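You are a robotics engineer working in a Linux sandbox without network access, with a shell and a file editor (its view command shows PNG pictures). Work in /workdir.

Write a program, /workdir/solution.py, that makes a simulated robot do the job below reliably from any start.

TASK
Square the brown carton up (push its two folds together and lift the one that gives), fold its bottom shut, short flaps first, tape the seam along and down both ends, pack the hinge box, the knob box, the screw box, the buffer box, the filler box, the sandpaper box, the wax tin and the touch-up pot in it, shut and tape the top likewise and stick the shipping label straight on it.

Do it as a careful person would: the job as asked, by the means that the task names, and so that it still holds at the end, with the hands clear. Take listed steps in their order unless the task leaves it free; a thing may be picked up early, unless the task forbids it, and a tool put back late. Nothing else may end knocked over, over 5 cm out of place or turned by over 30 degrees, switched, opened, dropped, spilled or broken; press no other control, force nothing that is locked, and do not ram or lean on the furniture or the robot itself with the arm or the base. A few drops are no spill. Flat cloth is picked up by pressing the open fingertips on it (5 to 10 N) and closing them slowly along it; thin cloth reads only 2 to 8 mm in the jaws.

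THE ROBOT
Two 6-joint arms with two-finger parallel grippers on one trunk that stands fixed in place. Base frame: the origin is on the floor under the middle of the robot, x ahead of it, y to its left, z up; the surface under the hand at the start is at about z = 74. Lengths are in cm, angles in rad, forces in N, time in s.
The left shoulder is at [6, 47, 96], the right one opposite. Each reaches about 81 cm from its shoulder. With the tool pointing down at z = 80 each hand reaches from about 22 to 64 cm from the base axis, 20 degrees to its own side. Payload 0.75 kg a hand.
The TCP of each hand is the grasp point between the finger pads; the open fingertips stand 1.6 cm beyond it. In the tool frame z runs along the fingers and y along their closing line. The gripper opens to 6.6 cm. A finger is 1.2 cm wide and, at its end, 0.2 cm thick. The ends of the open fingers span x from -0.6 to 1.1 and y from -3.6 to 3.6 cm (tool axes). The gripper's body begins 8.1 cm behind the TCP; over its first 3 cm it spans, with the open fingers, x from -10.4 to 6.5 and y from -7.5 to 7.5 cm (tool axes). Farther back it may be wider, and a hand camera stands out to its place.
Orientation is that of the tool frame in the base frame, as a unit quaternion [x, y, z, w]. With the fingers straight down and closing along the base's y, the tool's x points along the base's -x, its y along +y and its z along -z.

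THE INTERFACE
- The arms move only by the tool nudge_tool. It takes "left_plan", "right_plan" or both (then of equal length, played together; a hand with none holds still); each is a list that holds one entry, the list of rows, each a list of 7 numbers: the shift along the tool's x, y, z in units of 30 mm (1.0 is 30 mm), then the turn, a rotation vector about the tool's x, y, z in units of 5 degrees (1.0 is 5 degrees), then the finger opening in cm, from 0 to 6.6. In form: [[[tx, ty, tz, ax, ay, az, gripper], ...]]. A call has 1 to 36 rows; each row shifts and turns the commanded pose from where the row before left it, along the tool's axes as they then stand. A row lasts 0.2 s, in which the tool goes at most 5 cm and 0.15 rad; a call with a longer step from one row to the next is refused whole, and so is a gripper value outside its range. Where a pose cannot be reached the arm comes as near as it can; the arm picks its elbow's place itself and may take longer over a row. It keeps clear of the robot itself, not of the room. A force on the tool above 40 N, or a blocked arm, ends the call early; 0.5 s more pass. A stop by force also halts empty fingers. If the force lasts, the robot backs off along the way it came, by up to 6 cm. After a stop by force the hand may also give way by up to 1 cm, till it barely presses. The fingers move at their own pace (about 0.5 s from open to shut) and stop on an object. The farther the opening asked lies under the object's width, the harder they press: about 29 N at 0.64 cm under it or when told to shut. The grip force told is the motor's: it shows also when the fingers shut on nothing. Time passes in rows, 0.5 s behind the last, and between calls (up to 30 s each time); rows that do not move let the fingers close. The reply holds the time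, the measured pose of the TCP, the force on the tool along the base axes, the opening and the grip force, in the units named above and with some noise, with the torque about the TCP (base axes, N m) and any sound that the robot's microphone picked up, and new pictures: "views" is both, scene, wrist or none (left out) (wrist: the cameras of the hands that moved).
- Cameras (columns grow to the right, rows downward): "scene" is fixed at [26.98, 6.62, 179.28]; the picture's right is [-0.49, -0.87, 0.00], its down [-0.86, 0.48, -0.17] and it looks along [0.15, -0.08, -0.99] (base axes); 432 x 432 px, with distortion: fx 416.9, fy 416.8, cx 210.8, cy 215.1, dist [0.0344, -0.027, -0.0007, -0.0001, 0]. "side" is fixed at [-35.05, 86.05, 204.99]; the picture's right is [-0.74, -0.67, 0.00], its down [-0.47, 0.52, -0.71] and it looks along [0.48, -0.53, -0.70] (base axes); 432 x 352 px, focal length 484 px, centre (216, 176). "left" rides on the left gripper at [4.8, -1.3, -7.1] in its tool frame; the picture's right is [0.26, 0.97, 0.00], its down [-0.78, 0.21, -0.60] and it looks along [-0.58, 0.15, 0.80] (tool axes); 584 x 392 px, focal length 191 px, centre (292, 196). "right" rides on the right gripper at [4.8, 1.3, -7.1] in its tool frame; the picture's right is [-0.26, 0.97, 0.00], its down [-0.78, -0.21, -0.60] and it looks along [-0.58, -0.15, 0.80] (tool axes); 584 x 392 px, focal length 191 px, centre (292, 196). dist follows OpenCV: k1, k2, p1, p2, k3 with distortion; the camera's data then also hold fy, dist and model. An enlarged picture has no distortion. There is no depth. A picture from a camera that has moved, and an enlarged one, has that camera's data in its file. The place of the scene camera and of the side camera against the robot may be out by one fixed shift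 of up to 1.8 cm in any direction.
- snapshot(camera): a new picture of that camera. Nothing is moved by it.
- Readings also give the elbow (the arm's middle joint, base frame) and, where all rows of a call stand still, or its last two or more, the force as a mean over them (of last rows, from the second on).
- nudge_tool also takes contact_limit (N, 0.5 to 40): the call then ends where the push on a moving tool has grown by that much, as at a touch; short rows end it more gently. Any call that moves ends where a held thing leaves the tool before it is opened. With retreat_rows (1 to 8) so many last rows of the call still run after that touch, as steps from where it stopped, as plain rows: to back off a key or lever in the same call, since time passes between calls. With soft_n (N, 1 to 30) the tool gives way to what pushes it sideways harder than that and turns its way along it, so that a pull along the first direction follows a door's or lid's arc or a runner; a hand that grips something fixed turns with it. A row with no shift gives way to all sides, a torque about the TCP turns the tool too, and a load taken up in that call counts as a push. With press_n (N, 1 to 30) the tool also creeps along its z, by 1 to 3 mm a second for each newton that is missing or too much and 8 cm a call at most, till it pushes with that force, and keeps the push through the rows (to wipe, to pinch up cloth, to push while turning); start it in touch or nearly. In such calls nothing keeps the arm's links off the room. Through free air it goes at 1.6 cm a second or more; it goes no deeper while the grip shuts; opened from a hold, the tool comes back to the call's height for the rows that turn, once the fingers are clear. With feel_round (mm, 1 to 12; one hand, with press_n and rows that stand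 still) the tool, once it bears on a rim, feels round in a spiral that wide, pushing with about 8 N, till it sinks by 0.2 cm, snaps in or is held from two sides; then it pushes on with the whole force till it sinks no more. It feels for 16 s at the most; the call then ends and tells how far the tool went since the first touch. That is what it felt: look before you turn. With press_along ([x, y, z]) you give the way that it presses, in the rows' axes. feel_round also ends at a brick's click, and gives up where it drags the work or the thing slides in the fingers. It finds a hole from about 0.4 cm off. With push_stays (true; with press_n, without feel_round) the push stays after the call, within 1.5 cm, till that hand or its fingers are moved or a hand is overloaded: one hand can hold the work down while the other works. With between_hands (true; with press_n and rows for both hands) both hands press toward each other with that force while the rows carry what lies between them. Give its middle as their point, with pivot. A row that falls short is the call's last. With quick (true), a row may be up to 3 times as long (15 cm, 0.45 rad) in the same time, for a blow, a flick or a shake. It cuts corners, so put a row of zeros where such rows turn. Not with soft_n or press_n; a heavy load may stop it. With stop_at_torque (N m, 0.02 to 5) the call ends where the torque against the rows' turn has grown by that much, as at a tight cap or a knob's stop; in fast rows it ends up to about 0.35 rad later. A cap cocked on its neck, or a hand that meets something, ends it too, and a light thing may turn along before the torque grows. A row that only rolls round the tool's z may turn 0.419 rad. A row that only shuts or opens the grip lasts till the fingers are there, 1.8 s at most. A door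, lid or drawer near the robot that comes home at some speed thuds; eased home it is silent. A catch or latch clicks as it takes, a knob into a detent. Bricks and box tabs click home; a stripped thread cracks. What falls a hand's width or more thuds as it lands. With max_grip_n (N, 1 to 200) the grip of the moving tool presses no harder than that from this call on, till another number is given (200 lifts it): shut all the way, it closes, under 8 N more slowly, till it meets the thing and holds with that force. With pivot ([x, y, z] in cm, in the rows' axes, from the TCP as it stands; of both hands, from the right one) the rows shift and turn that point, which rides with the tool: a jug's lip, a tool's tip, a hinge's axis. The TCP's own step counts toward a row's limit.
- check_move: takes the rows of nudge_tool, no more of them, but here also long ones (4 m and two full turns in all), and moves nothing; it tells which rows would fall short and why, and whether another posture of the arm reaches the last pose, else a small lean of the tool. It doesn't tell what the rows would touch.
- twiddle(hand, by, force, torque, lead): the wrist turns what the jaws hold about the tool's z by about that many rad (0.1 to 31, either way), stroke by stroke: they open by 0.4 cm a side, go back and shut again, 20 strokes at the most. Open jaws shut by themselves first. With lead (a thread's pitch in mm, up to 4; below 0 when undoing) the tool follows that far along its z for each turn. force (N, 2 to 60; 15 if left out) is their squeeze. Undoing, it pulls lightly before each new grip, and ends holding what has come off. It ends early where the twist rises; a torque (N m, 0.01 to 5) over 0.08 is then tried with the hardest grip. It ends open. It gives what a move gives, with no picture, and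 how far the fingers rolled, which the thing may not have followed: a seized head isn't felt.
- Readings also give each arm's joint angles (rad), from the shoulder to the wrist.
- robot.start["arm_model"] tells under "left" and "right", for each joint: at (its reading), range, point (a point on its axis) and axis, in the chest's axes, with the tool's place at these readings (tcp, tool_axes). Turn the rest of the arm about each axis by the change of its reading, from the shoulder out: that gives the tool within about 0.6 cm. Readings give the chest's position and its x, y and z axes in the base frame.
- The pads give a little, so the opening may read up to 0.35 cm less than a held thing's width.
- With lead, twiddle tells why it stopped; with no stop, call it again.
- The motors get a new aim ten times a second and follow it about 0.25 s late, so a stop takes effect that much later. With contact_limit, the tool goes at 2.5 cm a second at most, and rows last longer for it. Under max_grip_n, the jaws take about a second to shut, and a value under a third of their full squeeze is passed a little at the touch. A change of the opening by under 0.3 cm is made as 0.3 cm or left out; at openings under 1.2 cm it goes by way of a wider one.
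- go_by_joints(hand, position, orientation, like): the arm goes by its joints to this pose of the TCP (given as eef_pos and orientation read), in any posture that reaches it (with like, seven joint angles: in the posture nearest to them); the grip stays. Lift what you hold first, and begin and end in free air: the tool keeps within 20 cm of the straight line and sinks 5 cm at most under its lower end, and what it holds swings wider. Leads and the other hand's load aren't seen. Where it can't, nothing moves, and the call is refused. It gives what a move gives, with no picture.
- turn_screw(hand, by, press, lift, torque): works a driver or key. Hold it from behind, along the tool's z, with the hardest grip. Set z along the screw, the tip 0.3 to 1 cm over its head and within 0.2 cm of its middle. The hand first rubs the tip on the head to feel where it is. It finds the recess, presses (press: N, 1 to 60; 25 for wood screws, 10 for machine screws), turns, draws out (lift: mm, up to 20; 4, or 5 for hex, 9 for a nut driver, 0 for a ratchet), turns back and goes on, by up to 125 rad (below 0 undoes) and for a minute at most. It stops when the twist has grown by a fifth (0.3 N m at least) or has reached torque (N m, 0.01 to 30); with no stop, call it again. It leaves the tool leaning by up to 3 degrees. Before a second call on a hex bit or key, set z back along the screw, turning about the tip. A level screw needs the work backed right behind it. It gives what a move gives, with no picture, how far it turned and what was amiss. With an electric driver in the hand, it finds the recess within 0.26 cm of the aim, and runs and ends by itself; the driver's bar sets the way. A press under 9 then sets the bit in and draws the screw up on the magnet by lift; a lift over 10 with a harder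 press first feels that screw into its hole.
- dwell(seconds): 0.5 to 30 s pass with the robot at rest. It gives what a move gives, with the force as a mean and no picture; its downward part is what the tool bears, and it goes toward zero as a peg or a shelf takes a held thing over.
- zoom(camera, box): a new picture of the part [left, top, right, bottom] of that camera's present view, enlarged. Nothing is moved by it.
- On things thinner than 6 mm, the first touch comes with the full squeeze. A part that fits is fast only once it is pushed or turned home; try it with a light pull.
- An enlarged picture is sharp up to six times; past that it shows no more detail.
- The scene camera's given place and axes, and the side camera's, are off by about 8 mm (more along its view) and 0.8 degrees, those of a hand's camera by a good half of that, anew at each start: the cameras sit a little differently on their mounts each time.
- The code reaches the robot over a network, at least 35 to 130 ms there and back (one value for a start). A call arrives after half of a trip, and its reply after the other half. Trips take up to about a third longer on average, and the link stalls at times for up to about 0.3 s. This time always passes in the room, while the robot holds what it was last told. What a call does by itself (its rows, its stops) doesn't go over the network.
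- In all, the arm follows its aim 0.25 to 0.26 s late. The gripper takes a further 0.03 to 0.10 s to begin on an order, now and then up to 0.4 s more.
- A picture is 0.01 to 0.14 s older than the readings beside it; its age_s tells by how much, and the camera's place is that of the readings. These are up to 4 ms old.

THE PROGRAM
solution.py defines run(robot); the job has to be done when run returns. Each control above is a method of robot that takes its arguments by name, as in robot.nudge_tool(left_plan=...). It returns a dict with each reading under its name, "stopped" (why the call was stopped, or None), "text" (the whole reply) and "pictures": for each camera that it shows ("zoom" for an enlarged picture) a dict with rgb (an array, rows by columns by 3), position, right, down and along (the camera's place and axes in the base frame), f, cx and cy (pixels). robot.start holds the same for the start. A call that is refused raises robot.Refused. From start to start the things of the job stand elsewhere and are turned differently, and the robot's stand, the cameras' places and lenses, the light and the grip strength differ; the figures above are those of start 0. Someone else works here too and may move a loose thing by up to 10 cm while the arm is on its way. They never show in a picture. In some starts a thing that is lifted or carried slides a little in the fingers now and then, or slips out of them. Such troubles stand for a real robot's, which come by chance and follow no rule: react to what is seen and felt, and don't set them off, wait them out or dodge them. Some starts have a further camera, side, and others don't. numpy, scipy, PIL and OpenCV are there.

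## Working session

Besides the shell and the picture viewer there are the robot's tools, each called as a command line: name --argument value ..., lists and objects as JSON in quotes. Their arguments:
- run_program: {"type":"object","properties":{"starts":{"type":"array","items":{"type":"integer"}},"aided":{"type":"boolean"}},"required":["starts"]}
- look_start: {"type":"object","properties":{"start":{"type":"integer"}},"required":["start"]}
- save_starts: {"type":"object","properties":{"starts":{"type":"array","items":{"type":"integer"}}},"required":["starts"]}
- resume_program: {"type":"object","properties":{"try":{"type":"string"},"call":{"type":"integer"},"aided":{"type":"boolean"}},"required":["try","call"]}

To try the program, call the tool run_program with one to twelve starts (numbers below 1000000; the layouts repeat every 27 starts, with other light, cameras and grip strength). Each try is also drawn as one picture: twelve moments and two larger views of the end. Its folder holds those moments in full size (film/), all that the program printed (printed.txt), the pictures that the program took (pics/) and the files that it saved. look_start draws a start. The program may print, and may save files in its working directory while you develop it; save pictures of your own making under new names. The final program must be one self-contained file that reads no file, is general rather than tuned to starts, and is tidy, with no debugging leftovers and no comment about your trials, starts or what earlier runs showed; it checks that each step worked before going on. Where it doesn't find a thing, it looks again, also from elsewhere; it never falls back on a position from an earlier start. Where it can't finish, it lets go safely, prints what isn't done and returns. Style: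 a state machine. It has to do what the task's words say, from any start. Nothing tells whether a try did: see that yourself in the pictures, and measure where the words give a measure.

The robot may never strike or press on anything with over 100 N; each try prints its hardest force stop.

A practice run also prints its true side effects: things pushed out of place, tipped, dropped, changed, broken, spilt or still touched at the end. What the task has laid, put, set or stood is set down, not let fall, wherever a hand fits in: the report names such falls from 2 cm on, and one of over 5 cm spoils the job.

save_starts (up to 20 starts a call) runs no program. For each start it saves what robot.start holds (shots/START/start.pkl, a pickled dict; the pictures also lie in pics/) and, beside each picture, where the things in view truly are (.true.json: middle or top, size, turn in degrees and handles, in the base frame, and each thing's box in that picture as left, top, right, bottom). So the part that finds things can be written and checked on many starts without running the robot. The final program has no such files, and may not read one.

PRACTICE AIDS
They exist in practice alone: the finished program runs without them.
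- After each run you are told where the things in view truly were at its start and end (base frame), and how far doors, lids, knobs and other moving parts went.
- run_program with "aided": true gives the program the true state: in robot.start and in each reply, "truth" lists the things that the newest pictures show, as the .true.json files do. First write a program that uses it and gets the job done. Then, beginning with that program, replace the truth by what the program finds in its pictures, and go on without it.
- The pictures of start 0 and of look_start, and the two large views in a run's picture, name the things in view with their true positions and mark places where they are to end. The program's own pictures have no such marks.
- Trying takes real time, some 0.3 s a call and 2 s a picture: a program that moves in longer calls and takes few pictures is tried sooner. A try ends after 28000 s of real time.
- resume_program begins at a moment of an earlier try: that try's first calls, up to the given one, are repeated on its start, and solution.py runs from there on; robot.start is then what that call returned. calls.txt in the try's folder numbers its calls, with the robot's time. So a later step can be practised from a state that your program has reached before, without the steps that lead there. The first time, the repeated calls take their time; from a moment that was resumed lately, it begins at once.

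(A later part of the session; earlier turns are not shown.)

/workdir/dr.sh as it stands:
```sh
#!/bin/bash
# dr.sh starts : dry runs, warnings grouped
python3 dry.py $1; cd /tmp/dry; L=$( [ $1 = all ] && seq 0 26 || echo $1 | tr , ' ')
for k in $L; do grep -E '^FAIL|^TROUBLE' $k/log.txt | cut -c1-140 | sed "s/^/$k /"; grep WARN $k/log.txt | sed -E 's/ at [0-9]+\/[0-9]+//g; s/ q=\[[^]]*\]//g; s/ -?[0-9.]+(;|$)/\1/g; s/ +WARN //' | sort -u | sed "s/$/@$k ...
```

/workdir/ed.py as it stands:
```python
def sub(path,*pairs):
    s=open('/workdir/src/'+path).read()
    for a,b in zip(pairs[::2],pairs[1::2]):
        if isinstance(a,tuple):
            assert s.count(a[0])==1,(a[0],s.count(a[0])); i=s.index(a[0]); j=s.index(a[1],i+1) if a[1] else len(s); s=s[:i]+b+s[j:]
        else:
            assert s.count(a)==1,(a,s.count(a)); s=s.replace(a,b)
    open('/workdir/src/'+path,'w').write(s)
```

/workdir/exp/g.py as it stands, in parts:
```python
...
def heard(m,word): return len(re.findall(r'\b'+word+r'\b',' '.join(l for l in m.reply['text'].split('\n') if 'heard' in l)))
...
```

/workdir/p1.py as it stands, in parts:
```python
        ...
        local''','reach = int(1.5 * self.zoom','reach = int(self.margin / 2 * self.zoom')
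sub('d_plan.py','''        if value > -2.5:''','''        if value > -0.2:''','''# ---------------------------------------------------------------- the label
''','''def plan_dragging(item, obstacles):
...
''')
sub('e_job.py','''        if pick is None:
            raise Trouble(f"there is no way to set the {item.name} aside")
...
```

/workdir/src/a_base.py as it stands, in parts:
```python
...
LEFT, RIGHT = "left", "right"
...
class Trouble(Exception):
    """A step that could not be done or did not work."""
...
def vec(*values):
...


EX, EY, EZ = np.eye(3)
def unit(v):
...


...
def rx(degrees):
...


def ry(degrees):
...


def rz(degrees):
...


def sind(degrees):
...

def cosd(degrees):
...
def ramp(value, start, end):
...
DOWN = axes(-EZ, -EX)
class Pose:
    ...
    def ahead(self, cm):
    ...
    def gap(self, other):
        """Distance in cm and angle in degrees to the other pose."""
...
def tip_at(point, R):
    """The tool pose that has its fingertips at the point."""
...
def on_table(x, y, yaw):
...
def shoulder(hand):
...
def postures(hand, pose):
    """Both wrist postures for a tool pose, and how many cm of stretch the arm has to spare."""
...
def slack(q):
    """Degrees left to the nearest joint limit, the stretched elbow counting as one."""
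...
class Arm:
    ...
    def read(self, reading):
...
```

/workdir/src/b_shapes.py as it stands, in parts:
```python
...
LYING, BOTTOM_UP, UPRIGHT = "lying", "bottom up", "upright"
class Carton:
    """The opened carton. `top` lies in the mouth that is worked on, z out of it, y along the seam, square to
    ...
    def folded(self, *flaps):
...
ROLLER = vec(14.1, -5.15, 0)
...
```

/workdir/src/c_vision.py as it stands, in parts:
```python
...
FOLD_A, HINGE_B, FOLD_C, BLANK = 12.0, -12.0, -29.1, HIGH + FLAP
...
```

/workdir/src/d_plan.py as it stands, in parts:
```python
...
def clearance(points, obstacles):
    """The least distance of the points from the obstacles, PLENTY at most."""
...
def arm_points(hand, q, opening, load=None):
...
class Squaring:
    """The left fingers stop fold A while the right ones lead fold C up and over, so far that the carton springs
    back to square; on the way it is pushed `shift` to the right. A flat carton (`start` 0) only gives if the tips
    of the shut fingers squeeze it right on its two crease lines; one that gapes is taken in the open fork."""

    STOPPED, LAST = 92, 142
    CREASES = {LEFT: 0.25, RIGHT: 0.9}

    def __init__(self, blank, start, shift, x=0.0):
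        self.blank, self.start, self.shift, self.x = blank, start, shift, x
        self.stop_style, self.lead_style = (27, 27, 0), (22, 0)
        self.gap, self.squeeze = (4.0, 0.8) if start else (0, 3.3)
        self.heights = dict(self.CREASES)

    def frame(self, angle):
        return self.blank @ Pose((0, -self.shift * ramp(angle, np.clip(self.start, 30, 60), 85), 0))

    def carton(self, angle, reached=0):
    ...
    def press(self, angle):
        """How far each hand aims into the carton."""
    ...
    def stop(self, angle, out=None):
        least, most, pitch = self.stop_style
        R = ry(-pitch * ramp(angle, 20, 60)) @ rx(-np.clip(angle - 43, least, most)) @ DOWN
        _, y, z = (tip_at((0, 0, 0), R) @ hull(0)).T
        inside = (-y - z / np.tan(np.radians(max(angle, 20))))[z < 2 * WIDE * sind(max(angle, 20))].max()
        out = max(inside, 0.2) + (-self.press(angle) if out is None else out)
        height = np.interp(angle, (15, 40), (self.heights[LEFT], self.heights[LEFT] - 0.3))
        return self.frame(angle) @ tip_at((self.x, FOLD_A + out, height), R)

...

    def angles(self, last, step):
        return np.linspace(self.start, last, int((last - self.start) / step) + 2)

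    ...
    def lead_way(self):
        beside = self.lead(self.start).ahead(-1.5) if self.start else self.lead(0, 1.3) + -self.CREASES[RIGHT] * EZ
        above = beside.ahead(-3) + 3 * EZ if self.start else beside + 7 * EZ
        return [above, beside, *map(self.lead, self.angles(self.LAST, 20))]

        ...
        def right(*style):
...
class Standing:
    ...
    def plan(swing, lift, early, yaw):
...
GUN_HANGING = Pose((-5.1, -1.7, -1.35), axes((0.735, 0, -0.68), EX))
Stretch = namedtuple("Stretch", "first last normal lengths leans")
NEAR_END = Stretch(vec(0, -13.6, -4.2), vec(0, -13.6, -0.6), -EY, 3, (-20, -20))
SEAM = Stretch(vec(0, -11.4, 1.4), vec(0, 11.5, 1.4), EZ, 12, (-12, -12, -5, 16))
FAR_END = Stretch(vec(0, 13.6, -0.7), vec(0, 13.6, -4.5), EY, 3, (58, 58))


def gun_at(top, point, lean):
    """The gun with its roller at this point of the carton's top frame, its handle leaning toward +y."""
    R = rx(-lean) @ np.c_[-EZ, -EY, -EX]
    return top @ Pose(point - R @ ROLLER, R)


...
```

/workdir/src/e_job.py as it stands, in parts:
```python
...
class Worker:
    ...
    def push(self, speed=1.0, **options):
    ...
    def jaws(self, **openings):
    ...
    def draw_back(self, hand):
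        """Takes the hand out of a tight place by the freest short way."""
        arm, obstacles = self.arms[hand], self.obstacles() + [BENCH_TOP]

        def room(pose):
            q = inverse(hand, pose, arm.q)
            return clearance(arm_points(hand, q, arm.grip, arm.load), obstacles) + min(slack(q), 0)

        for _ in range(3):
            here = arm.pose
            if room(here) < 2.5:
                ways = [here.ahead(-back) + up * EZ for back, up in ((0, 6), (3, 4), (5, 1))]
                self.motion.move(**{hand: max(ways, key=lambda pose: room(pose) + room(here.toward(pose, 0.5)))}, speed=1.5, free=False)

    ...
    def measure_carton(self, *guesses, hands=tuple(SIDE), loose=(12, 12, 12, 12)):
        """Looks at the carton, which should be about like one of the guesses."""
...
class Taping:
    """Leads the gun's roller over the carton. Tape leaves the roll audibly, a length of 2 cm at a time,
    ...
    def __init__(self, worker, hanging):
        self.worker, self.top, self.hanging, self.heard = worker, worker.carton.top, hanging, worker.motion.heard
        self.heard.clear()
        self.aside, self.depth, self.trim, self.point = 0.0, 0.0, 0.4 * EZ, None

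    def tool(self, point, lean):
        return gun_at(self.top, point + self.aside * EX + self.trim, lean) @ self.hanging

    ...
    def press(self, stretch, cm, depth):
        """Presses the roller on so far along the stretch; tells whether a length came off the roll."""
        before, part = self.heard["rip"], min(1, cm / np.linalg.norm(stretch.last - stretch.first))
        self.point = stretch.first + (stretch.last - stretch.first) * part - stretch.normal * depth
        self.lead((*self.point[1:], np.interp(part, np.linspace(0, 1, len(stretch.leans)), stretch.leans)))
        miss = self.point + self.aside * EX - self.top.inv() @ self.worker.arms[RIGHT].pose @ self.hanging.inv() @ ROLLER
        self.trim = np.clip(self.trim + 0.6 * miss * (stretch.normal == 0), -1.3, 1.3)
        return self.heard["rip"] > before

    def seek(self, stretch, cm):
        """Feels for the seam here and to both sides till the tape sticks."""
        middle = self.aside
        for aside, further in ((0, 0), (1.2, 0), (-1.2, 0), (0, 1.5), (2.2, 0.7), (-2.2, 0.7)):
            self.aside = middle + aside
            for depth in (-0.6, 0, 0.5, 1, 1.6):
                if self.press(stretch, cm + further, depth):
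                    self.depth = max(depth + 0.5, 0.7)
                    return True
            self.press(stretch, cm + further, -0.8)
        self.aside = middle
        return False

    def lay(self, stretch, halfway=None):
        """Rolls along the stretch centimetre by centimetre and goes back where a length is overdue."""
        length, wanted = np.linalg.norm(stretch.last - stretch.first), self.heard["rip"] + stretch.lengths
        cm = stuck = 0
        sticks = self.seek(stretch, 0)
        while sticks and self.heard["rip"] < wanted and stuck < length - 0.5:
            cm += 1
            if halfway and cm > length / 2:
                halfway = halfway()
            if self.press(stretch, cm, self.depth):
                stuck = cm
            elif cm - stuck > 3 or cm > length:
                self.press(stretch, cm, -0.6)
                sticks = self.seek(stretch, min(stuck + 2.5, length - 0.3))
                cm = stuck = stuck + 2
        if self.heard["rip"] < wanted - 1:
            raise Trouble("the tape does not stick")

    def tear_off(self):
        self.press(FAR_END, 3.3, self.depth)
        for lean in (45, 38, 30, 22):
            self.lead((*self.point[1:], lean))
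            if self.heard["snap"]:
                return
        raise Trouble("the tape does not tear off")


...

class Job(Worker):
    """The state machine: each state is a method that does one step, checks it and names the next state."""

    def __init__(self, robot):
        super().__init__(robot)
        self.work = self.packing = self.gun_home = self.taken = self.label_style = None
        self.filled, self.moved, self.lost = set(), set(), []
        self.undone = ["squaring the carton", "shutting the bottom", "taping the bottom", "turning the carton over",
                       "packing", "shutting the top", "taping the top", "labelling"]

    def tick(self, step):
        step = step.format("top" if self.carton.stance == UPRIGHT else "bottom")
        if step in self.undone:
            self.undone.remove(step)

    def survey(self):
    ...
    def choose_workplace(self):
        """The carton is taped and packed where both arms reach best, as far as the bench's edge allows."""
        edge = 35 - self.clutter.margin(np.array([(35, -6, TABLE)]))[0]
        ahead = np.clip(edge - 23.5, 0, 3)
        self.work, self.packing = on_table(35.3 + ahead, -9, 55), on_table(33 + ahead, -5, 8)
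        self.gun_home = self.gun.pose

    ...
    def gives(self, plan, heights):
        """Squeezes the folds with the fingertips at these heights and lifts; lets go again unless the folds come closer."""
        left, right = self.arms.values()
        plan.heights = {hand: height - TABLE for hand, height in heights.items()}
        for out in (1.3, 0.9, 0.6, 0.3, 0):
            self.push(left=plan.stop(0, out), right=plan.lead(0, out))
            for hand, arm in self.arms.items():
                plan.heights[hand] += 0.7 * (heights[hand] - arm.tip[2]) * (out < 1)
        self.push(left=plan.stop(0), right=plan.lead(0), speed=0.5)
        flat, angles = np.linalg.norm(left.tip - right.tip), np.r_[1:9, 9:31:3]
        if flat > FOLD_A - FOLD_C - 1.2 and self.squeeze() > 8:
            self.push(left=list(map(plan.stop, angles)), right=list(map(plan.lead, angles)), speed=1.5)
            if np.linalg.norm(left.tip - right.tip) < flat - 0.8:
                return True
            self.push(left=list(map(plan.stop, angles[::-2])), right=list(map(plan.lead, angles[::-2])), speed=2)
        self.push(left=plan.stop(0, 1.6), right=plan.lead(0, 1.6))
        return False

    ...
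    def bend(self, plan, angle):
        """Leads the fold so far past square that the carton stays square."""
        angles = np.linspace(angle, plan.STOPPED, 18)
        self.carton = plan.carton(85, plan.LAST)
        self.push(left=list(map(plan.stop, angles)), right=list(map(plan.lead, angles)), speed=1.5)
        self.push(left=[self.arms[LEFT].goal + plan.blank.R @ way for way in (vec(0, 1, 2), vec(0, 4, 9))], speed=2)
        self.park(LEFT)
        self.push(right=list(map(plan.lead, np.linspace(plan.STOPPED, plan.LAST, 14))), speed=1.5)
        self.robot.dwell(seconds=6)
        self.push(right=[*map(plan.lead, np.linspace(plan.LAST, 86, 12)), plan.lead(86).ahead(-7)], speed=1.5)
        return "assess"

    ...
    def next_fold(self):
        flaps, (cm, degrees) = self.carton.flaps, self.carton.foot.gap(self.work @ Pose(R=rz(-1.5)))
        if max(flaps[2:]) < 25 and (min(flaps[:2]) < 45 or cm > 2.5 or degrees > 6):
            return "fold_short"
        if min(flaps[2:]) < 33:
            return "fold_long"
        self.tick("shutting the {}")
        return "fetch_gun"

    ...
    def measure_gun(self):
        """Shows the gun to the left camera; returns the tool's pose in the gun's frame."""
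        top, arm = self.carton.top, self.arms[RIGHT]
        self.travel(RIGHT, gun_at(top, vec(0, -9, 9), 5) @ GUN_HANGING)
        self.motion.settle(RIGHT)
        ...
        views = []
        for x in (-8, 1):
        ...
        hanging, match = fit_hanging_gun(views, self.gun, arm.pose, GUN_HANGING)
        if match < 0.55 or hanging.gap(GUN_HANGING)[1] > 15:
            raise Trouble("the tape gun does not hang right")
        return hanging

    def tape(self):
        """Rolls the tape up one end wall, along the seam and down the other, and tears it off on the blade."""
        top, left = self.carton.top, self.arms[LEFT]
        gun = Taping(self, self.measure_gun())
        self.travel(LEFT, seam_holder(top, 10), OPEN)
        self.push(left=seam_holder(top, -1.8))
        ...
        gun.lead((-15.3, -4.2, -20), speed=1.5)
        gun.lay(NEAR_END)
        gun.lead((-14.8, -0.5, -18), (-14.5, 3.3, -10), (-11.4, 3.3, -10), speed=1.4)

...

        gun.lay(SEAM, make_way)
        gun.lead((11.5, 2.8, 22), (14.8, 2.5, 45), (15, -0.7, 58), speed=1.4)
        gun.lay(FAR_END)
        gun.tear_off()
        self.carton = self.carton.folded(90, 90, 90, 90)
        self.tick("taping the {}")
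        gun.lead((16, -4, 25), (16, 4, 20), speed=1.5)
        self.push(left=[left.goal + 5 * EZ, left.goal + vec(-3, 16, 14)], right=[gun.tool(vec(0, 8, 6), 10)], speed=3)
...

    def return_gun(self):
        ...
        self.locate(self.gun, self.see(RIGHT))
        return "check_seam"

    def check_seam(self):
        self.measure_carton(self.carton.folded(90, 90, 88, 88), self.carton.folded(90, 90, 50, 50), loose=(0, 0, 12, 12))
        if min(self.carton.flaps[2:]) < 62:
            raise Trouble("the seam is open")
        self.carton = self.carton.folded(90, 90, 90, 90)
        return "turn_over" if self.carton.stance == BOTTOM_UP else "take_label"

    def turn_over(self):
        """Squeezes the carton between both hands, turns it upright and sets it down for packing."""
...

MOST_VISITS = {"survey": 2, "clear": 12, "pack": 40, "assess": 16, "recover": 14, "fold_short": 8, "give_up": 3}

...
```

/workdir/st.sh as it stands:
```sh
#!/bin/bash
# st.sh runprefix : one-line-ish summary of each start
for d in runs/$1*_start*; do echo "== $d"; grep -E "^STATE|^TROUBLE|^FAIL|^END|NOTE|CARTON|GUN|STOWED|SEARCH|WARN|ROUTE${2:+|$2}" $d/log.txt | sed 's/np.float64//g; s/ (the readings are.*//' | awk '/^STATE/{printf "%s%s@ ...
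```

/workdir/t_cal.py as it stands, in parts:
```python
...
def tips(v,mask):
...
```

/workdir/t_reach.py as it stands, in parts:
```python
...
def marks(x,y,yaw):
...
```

View /workdir/v/a.png

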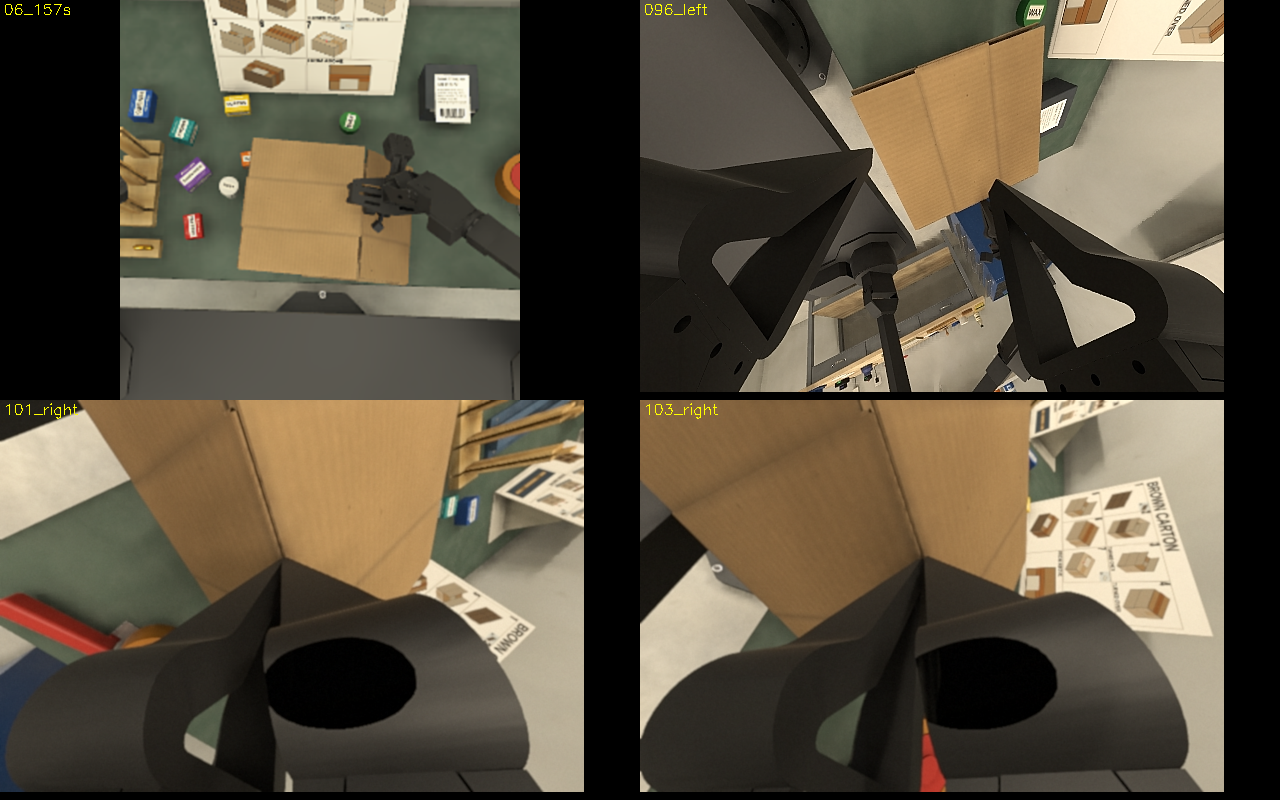

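```bash
cd /workdir; python3 - <<'E'
from tv import *
np.set_printoptions(precision=0,suppress=True,linewidth=200)
def gun(top,p,lean,skew): 
    R=ry(skew)@rx(-lean)@np.c_[-EZ,-EY,-EX]; return top@Pose(vec(*p)-R@ROLLER,R)
for st in (BOTTOM_UP,UPRIGHT):
  for x,y,yaw in ((35.3,-9,51),(35.3,-9,47),(35.3,-9,57),(38.3,-9,51),(35.3,-11,51)):
    top=Carton(st,x,y,yaw).top
    print(st[0],x,y,yaw,*[ '%d:%s'%(sk,postures(RIGHT,gun(top,(0,14.8,-.7),58,sk)@GUN_HANGING)[0][0][[0,2,4]]) for sk in (0,-6,-12,-18)],'| near',*['%s'%postures(RIGHT,gun(top,p,l,0)@GUN_HANGING)[0][0][[2,4]] for p,l in(((0,-15,-4.2),-20),((0,-14.5,3.3),-10))])
E
grep -h "GUN" runs/086_*/log.txt | cut -c1-150; sed -n '/STATE fetch_gun/,/GUN/p' runs/087_start31/log.txt | cut -c1-130 | head -48
```

```text
b 35.3 -9 51 0:[101.  43.  93.] -6:[103.  53.  91.] -12:[105.  61.  91.] -18:[106.  67.  92.] | near [76. 64.] [68. 68.]
b 35.3 -9 47 0:[ 99.  11. 101.] -6:[101.  37.  95.] -12:[103.  48.  94.] -18:[104.  55.  95.] | near [82. 60.] [73. 64.]
b 35.3 -9 57 0:[104.  63.  86.] -6:[105.  70.  86.] -12:[107.  76.  86.] -18:[109.  81.  87.] | near [65. 70.] [58. 73.]
b 38.3 -9 51 0:[98. 46. 89.] -6:[100.  56.  88.] -12:[101.  64.  87.] -18:[103.  70.  88.] | near [66. 67.] [58. 71.]
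b 35.3 -11 51 0:[102.  54.  91.] -6:[103.  62.  90.] -12:[105.  69.  90.] -18:[107.  74.  92.] | near [77. 65.] [69. 68.]
u 35.3 -9 51 0:[101.  54.  87.] -6:[103.  61.  87.] -12:[105.  67.  88.] -18:[106.  72.  90.] | near [86. 54.] [84. 54.]
u 35.3 -9 47 0:[99. 39. 92.] -6:[101.  48.  91.] -12:[103.  55.  91.] -18:[104.  61.  93.] | near [92. 50.] [89. 51.]
u 35.3 -9 57 0:[104.  71.  81.] -6:[105.  77.  82.] -12:[107.  82.  83.] -18:[109.  86.  86.] | near [76. 60.] [76. 59.]
u 38.3 -9 51 0:[98. 57. 84.] -6:[100.  64.  84.] -12:[101.  70.  85.] -18:[103.  75.  87.] | near [77. 57.] [76. 57.]
u 35.3 -11 51 0:[102.  63.  86.] -6:[103.  69.  86.] -12:[105.  74.  87.] -18:[107.  79.  90.] | near [87. 56.] [86. 55.]
STATE fetch_gun 119 t 248
  PLAN plan_gun_grip off 0 0.0s
121 257 fetch_gun:2028 r [40.5 -55.4 87.6] e[0. 0.4 -0.1] F[-4 1 0] g5.0
  SEE tape gun True m0.93 moved 1.2 err [-0.7 0.4] 2
123 258 fetch_gun:2033 r [39.6 -54.6 80.5] e[-0. 0.4 -0.2] F[1 0 2] g5.0
124 259 settle:386 r [39.6 -55. 80.4] e[-0.1 0.1 -0.3] F[2 -1 2] g5.0
125 260 settle:386 r [39.2 -54.9 80.6] e[-0.4 0.2 -0.1] F[3 -1 -4] g5.0
126 261 settle:386 r [40.2 -55.2 81.1] e[0.5 -0.2 0.4] F[0 0 -3] g5.0
127 263 fetch_gun:2035 r [39.9 -54.9 74.9] e[0.3 0.1 0.1] F[1 0 3] g5.0
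128 266 fetch_gun:2036 r [39.8 -54.9 74.7] e[0.2 0.1 -0. ] F[-2 -1 4] g2.2
129 270 fetch_gun:2042 r [35.6 -56.2 92.3] e[-0.2 0.1 -0.5] F[0 1 -8] g2.2
130 271 fetch_gun:2043 r [35.7 -56.2 92.4] e[-0.1 0.1 -0.3] F[2 -1 -7] g2.2
STATE tape 130 t 271
132 281 measure_gun:2049 r [45.2 -13.7 119.3] e[0.1 -0.2 -0.5] F[-5 -6 -11] g2.2
133 282 settle:386 r [45.4 -13.4 119.7] e[0.3 0.1 -0.2] F[3 2 -5] g2.2
134 283 settle:386 r [45.2 -13.4 119.9] e[0.1 0.1 0.1] F[3 4 -4] g2.2
135 287 measure_gun:2054 l [24.2 -11.1 111.6] e[0. -0.1 -0.1] F[1 11 -3] g6.6
137 289 measure_gun:2054 l [29.5 -8. 112.3] e[-0.4 -0.1 -0.2] F[1 -9 0] g6.6
  GUN m0.86 2 [-0.09 -0.26 1.67] 9.7 roller err [0.26 -0.01 0.36] nominal err [-4.67 0.22 0.06]
STATE fetch_gun 369 t 466
  PLAN plan_gun_grip off 0 0.0s
370 474 fetch_gun:2028 r [43.1 -54.6 88.3] e[1.1 0.5 0.6] F[-3 1 0] g5.0
  SEE tape gun True m0.95 moved 0.0 err [-0.6 0.4] 2
372 475 fetch_gun:2033 r [43. -54.9 81.5] e[1. 0.3 0.7] F[2 0 2] g5.0
373 476 settle:386 r [42.2 -54.9 80.8] e[0.3 0.2 0. ] F[1 0 2] g5.0
374 477 settle:386 r [42.1 -55.3 80.7] e[0.1 -0.1 -0. ] F[-1 0 2] g5.0
375 479 fetch_gun:2035 r [42.4 -55. 75. ] e[0.4 0.1 0.3] F[1 0 2] g5.0
376 482 fetch_gun:2036 r [42.2 -55. 74.8] e[0.3 0.1 0. ] F[1 -1 7] g2.2
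377 486 fetch_gun:2042 r [39. -56.5 92.7] e[0.8 -0.1 -0. ] F[1 1 -8] g2.2
378 487 fetch_gun:2043 r [38.9 -56.5 92.9] e[0.8 -0.1 0.2] F[1 0 -8] g2.2
STATE tape 378 t 487
380 497 measure_gun:2049 r [45.8 -13.7 120.4] e[0.5 0.2 0.5] F[-6 -4 -10] g2.2
381 498 settle:386 r [45.5 -13.8 119.4] e[0.2 0.1 -0.5] F[8 6 2] g2.2
382 499 settle:386 r [45.3 -13.8 119.5] e[0. 0.1 -0.3] F[8 5 -1] g2.2
383 500 settle:386 r [45.2 -13.8 119.9] e[-0.1 0.1 0.1] F[6 5 0] g2.2
384 502 measure_gun:2054 l [24.1 -9.8 110.3] e[-0.1 -0. -0. ] F[0 9 -2] g6.6
386 504 measure_gun:2054 l [27.5 -5.5 111.1] e[-0.2 -0.2 -0. ] F[0 -8 0] g6.6
  GUN m0.86 2 [0.61 -0.45 0.34] 0.8 roller err [0.1 -0.24 0.41] nominal err [-0.49 0.16 -0.23]
STATE fetch_gun 558 t 657
  PLAN plan_gun_grip off 0 0.0s
560 666 fetch_gun:2028 r [41.4 -57.7 88.9] e[0.5 -0.7 1.2] F[-4 1 1] g5.0
  SEE tape gun True m0.94 moved 0.1 err [-0.6 0.4] 1
562 668 fetch_gun:2033 r [41.1 -57.7 81.7] e[0.2 -0.7 1. ] F[1 0 2] g5.0
563 668 settle:386 r [41.1 -57. 80.9] e[0.2 0. 0.1] F[2 0 2] g5.0
564 670 fetch_gun:2035 r [41. -57.1 75. ] e[0.1 -0.1 0.2] F[-2 -1 2] g5.0
565 674 fetch_gun:2036 r [40.9 -57.1 74.8] e[-0. -0.1 0.1] F[0 0 4] g2.2
566 678 fetch_gun:2042 r [37.2 -58.7 93. ] e[0.1 -0.3 0.2] F[1 0 -9] g2.2
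567 679 fetch_gun:2043 r [37.3 -58.7 93.1] e[0.1 -0.4 0.4] F[1 0 -8] g2.2
```

```bash
cd /workdir; python3 - <<'E'
from t_reach import *
def gun_at(top,s,lean): return None
import t_reach
t_reach.gun_at=lambda top,y,z,l: top@Pose(vec(0,y,z)-(R:=ry(-7*(l>40))@rx(-l)@np.c_[-EZ,-EY,-EX])@ROLLER,R)
for x in (35.3,38.3):
    for y in (-9,-10.5):
      for yaw in (51,55,59,63):
        o=marks(x,y,yaw); print(x,y,yaw,' '.join('%s%3.0f'%kv for kv in o.items()))
E
```

```text
35.3 -9 51 bnear 33 bfar  6 blong 19 bshort 20 bhold 18 unear 40 ufar  6 ulong  6 ushort 28 uhold 18 turn 11
35.3 -9 55 bnear 28 bfar  4 blong 18 bshort 19 bhold 25 unear 40 ufar  4 ulong  3 ushort 28 uhold 21 turn  7
35.3 -9 59 bnear 19 bfar  3 blong 16 bshort 17 bhold 30 unear 34 ufar  3 ulong  1 ushort 27 uhold 25 turn -2
35.3 -9 63 bnear 10 bfar  1 blong 16 bshort 15 bhold 33 unear 26 ufar  1 ulong  1 ushort 27 uhold 27 turn -3
35.3 -10.5 51 bnear 35 bfar  6 blong 19 bshort 14 bhold 13 unear 40 ufar  6 ulong  4 ushort 26 uhold 17 turn 11
35.3 -10.5 55 bnear 29 bfar  4 blong 17 bshort 12 bhold 20 unear 41 ufar  4 ulong  2 ushort 25 uhold 20 turn  6
35.3 -10.5 59 bnear 21 bfar  2 blong 16 bshort 10 bhold 26 unear 35 ufar  2 ulong -1 ushort 25 uhold 23 turn -3
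35.3 -10.5 63 bnear 12 bfar  1 blong 16 bshort  7 bhold 31 unear 27 ufar  1 ulong  0 ushort 24 uhold 25 turn -2
38.3 -9 51 bnear 24 bfar  9 blong 19 bshort 14 bhold  5 unear 39 ufar  9 ulong  5 ushort 26 uhold 14 turn  6
38.3 -9 55 bnear 15 bfar  8 blong 18 bshort 13 bhold 14 unear 31 ufar  8 ulong  3 ushort 25 uhold 17 turn  1
38.3 -9 59 bnear  4 bfar  6 blong 17 bshort  8 bhold 21 unear 22 ufar  6 ulong  2 ushort 25 uhold 20 turn -6
38.3 -9 63 bnear-17 bfar  5 blong 18 bshort  1 bhold 27 unear 12 ufar  5 ulong  3 ushort 22 uhold 23 turn-25
38.3 -10.5 51 bnear 26 bfar  9 blong 18 bshort  7 bhold -3 unear 39 ufar  9 ulong  4 ushort 23 uhold 10 turn  6
38.3 -10.5 55 bnear 17 bfar  7 blong 17 bshort  5 bhold  8 unear 32 ufar  7 ulong  1 ushort 23 uhold 15 turn  1
38.3 -10.5 59 bnear  6 bfar  6 blong 16 bshort  3 bhold 16 unear 24 ufar  6 ulong  1 ushort 22 uhold 18 turn -5
38.3 -10.5 63 bnear-10 bfar  4 blong 17 bshort -1 bhold 23 unear 14 ufar  4 ulong  3 ushort 21 uhold 21 turn-25
```

```bash
cd /workdir; python3 - <<'E'
from ed import sub
sub('d_plan.py',
'''    back to square; on the way it is pushed `shift` to the right. A flat carton (`start` 0) only gives if the tips
    of the shut fingers squeeze it right on its two crease lines; one that gapes is taken in the open fork."""

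    STOPPED, LAST = 92, 142
''','''    back to square; on the way it is pushed `shift` to the right. A flat carton (`start` 0) only gives if the tips
    of the shut fingers squeeze it right on its two crease lines. One that gapes is led in the open fork, and so is
    each from square on, as the crease would catch the shut tips."""

    STOPPED, LAST, FORK = 92, 140, 4.0
''',
'(4.0, 0.8) if start','(self.FORK, 0.8) if start',
'ramp(angle, np.clip(self.start, 30, 60), 85)','ramp(angle, max(self.start, 56), self.STOPPED)',
('        out = max(inside, 0.2)','    def angles'),
'''        rise = 1.1 * ramp(angle, 42, 56)
        out = max(inside, 0.2) + (-self.press(angle) if out is None else out) - rise * cosd(angle) / sind(max(angle, 20))
        height = self.heights[LEFT] - 0.3 * ramp(angle, 15, 40) + rise
        return self.frame(angle) @ tip_at((self.x, FOLD_A + out, height), R)

    def ridge(self, angle):
        return vec(self.x, HINGE_B, 0.3) + 17.1 * vec(0, -cosd(angle), sind(angle))

    def lead(self, angle, out=None):
        if self.start:
            return self.fork(angle)
        tilt, pitch = self.lead_style
        R = ry(-pitch * ramp(angle, 30, 90)) @ rx(np.interp(angle, (30, 90), (tilt, 24))) @ DOWN
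        tip = self.ridge(angle) + vec(0, -0.2, np.interp(angle, (0, 6), (self.heights[RIGHT] - 0.3, 0)))
        tip += unit(vec(self.x, FOLD_A, 0.3) - self.ridge(angle)) * (self.press(angle) if out is None else -out)
        tip -= vec(0, -cosd(angle), sind(angle)) * np.interp(angle, (8, 40, 85), (0, 0.4, 0.6))
        return self.frame(angle) @ tip_at(tip, R)

    def fork(self, angle, reached=0):
        tilt, pitch = np.interp(angle, (40, 85, 150), (28 + self.lead_style[0], 30, 10)), self.lead_style[1]
        inner = 1 / cosd(tilt) if angle + tilt < 90 else cosd(tilt) + sind(tilt) * cosd(angle) / sind(angle)
        R = ry(-pitch) @ rx(tilt) @ DOWN
        sunk = np.interp(angle, (45, 80, 110, 140), (0, 1, 1, 0.3))
        tip = self.ridge(angle) + vec(0, self.FORK * inner, -sunk) - R[:, 1] * self.FORK / 2
        return self.frame(max(angle, reached)) @ tip_at(tip, R)

''',
'*map(self.lead, self.angles(self.LAST, 20))]','*map(self.lead, self.angles(self.STOPPED, 20)), *map(self.fork, (100, 120, self.LAST))]',
'''Stretch = namedtuple("Stretch", "first last normal lengths leans")
NEAR_END = Stretch(vec(0, -13.6, -4.2), vec(0, -13.6, -0.6), -EY, 3, (-20, -20))
SEAM = Stretch(vec(0, -11.4, 1.4), vec(0, 11.5, 1.4), EZ, 12, (-12, -12, -5, 16))
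FAR_END = Stretch(vec(0, 13.6, -0.7), vec(0, 13.6, -4.5), EY, 3, (58, 58))


def gun_at(top, point, lean):
    """The gun with its roller at this point of the carton's top frame, its handle leaning toward +y."""
    R = rx(-lean) @ np.c_[-EZ, -EY, -EX]
    return top @ Pose(point - R @ ROLLER, R)
''','''Stretch = namedtuple("Stretch", "first last normal lengths leans give")
NEAR_END = Stretch(vec(0, -13.6, -4.1), vec(0, -13.6, -0.5), -EY, 3, (-20, -20), 2.1)
SEAM = Stretch(vec(0, -11.4, 1.4), vec(0, 11.5, 1.4), EZ, 12, (-12, -12, -5, 16), 1.0)
FAR_END = Stretch(vec(0, 13.6, -0.7), vec(0, 13.6, -4.5), EY, 3, (58, 58), 2.1)


def gun_at(top, point, lean, skew=0):
    """The gun with its roller at this point of the carton's top frame, its handle leaning toward +y.
    At the far end it is skewed toward the arm."""
    R = ry(-skew * ramp(lean, 16, 45)) @ rx(-lean) @ np.c_[-EZ, -EY, -EX]
    return top @ Pose(point - R @ ROLLER, R)


def plan_skew(top, hanging):
    def merit(skew):
        q = postures(RIGHT, gun_at(top, FAR_END.first + EY, FAR_END.leans[0], skew) @ hanging)[0][0]
        return min((q[2] - 36) / 4, slack(q)) - skew / 10

    return max(range(0, 15, 2), key=merit)
''')
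sub('e_job.py',
'''            return clearance(arm_points(hand, q, arm.grip, arm.load), obstacles) + min(slack(q), 0)
''','''            return clearance(arm_points(hand, q, arm.grip, arm.load), obstacles) + min(slack(q), (q[2] - 45) / 4, 0)
''',
'''                ways = [here.ahead(-back) + up * EZ for back, up in ((0, 6), (3, 4), (5, 1))]
''','''                ways = [here.ahead(-back) + up * EZ + inward * unit(shoulder(hand) - here.p)
                        for back, up, inward in ((0, 6, 0), (3, 4, 0), (5, 1, 0), (0, 5, 2.5))]
''',
'''        self.aside, self.depth, self.trim, self.point = 0.0, 0.0, 0.4 * EZ, None
''','''        self.skew = plan_skew(self.top, hanging)
        self.aside, self.depth, self.trim, self.point = 0.0, 0.0, 0.4 * EZ, None
''',
'+ self.trim, lean) @ self.hanging','+ self.trim, lean, self.skew) @ self.hanging',
'- stretch.normal * depth\n','- stretch.normal * max(depth * stretch.give, depth)\n',
'''            for depth in (-0.6, 0, 0.5, 1, 1.6):
                if self.press(stretch, cm + further, depth):
                    self.depth = max(depth + 0.5, 0.7)
''','''            for depth in (-0.6, 0.1, 0.6, 1.1, 1.6):
                if self.press(stretch, cm + further, depth):
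                    self.depth = max(depth + 0.3, 0.8)
''',
'''and goes back where a length is overdue."""''','''and goes back where a length is overdue;
        tells whether it is taped."""''',
'''        if self.heard["rip"] < wanted - 1:
            raise Trouble("the tape does not stick")
''','''        return self.heard["rip"] >= wanted - 1
''',
'''        self.press(FAR_END, 3.3, self.depth)
        for lean in (45, 38, 30, 22):
            self.lead((*self.point[1:], lean))
            if self.heard["snap"]:
                return
        raise Trouble("the tape does not tear off")
''','''        """Tips the blade onto the tape; tells whether it is cut."""
        self.press(FAR_END, 3.3, 0.7)
        for lean in (45, 38, 30, 22):
            self.lead((*self.point[1:], lean))
            if self.heard["snap"]:
                return True
        return False
''',
'''        self.push(right=list(map(plan.lead, np.linspace(plan.STOPPED, plan.LAST, 14))), speed=1.5)
        self.robot.dwell(seconds=6)
        self.push(right=[*map(plan.lead, np.linspace(plan.LAST, 86, 12)), plan.lead(86).ahead(-7)], speed=1.5)
''','''        self.push(right=list(map(plan.fork, np.linspace(plan.STOPPED, plan.LAST, 14))), speed=1.5)
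        self.robot.dwell(seconds=6)
        back = [plan.fork(angle, plan.LAST) for angle in np.linspace(plan.LAST, 86, 12)]
        self.push(right=[*back, back[-1].ahead(-7)], speed=1.5)
''',
'''list(map(plan.lead, angles)), speed=1.5)
        self.push(left=[self.arms''','''list(map(plan.lead, angles)), speed=1.5)
        self.jaws(right=plan.FORK)
        self.push(left=[self.arms''',
'''returns the tool's pose in the gun's frame."""''','''returns the tool's pose in the gun's frame, or None if it hangs awry."""''',
'''        if match < 0.55 or hanging.gap(GUN_HANGING)[1] > 15:
            raise Trouble("the tape gun does not hang right")
        return hanging
''','''        return hanging if match > 0.55 and hanging.gap(GUN_HANGING)[1] < 8 else None
''',
'''        top, left = self.carton.top, self.arms[LEFT]
        gun = Taping(self, self.measure_gun())
''','''        top, left, hanging = self.carton.top, self.arms[LEFT], self.measure_gun()
        if hanging is None:
            return "return_gun"
        gun = Taping(self, hanging)
''',
'''        gun.lay(NEAR_END)
        gun.lead((-14.8''','''        sound = gun.lay(NEAR_END)
        gun.lead((-14.8''',
'        gun.lay(SEAM, make_way)','        sound &= gun.lay(SEAM, make_way)',
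'''        gun.lay(FAR_END)
        gun.tear_off()
        self.carton = self.carton.folded(90, 90, 90, 90)
        self.tick("taping the {}")
''','''        sound &= gun.lay(FAR_END)
        if gun.tear_off() and sound:
            self.tick("taping the {}")
        self.carton = self.carton.folded(90, 90, 90, 90)
''',
'''        return "check_seam"

    def check_seam(self):
        self.measure_carton(self.carton.folded(90, 90, 88, 88), self.carton.folded(90, 90, 50, 50), loose=(0, 0, 12, 12))
        if min(self.carton.flaps[2:]) < 62:
            raise Trouble("the seam is open")
        self.carton = self.carton.folded(90, 90, 90, 90)
''','''        return "check_seam"

    def check_seam(self):
        self.measure_carton(self.carton.folded(90, 90, 88, 88), self.carton.folded(90, 90, 50, 50), loose=(0, 0, 12, 12))
        if min(self.carton.flaps[2:]) < 62:
            self.untick("taping the {}")
        if self.step("taping the {}") in self.undone:
            return self.next_fold()
        self.carton = self.carton.folded(90, 90, 90, 90)
''',
'''    def tick(self, step):
        step = step.format("top" if self.carton.stance == UPRIGHT else "bottom")
        if step in self.undone:
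            self.undone.remove(step)
''','''    def step(self, name):
        return name.format("top" if self.carton.stance == UPRIGHT else "bottom")

    def tick(self, name):
        self.undone = [step for step in self.undone if step != self.step(name)]

    def untick(self, name):
        self.undone = [step for step in STEPS if step in self.undone or step == self.step(name)]
''',
'''        self.undone = ["squaring the carton", "shutting the bottom", "taping the bottom", "turning the carton over",
                       "packing", "shutting the top", "taping the top", "labelling"]
''','''        self.undone = list(STEPS)
''',
'''class Job(Worker):''','''STEPS = ("squaring the carton", "shutting the bottom", "taping the bottom", "turning the carton over",
         "packing", "shutting the top", "taping the top", "labelling")


class Job(Worker):''',
'on_table(35.3 + ahead, -9, 55)','on_table(35.3 + ahead, -9, 56)',
'self.work @ Pose(R=rz(-1.5))','self.work @ Pose(R=rz(-2.5))',
'cm > 2.5 or degrees > 6','cm > 2.5 or degrees > 5',
'"fold_short": 8, "give_up": 3}','"fold_short": 8, "give_up": 3}')
E
./mk.sh; time ./dr.sh 2,11,6,20 | grep -v stow:
```

```text
fetch_gun:2062 right/tape gun: 11
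stand:2001 left/robot's stand: 2
take_label:2244 right/shipping label: 2 11 6
turn_over:2150 right slack: 6
turn_over:2153 right slack: 6
real	0m51.443s
user	1m35.802s
sys	0m0.307s
```

```bash
cd /workdir; python3 - <<'E'
import os,glob,re,numpy as np
for r in ['087_start29','087_start31','087_start47','087_start38','077_start35']:
    P=sorted(glob.glob(f'runs/{r}/pics/*.png'),key=os.path.getmtime); t=[os.path.getmtime(p) for p in P]
    print(r,len(P),'first %.0f'%(t[0]%10000),'span %.0f'%(t[-1]-t[0]), open(f'runs/{r}/log.txt').read().split('\n')[-2][:30], 'log end %.0f'%(os.path.getmtime(f'runs/{r}/log.txt')%10000))
E
head -5 runs/087_start38/calls.txt | cut -c1-200; ./st.sh 077 "" 400 | grep -A30 start35 | grep "@" | tr '\n' ' ' | cut -c1-900;  grep "^STATE" runs/077_start35/log.txt | awk '{printf "%s:%s ",$2,$5}'
```

```text
087_start29 83 first 0 span 0 END done 193 t 347 ['squaring  log end 7658
087_start31 269 first 0 span 0 END done 664 t 775 ['taping th log end 8754
087_start47 398 first 0 span 0 END done 970 t 1088 ['taping t log end 9483
087_start38 80 first 0 span 0 END done 226 t 442 ['squaring  log end 7753
077_start35 96 first 0 span 0 END lay_label 441 t 969 ['labe log end 9591
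1 2.2 s nudge_tool
2 5.1 s nudge_tool
3 7.3 s nudge_tool
4 9.6 s nudge_tool
5 11.7 s nudge_tool
survey@0 clear@8 clear@40 open_up@40 assess@60 stand@68 fold_short@82 fold_long@110 fetch_gun@124 tape@139 return_gun@165 check_seam@171 turn_over@179 pack@207 pack@220 pack@235 pack@249 pack@265 
survey:0 clear:21 clear:96 open_up:96 assess:145 stand:155 fold_short:183 fold_long:241 fetch_gun:277 tape:305 return_gun:359 check_seam:378 turn_over:389 pack:450 pack:482 pack:520 pack:554 pack:588 pack:624 pack:650 pack:683 pack:712 fold_short:722 fold_long:776 fetch_gun:812 tape:838 return_gun:896 check_seam:916 take_label:926 lay_label:952 
```

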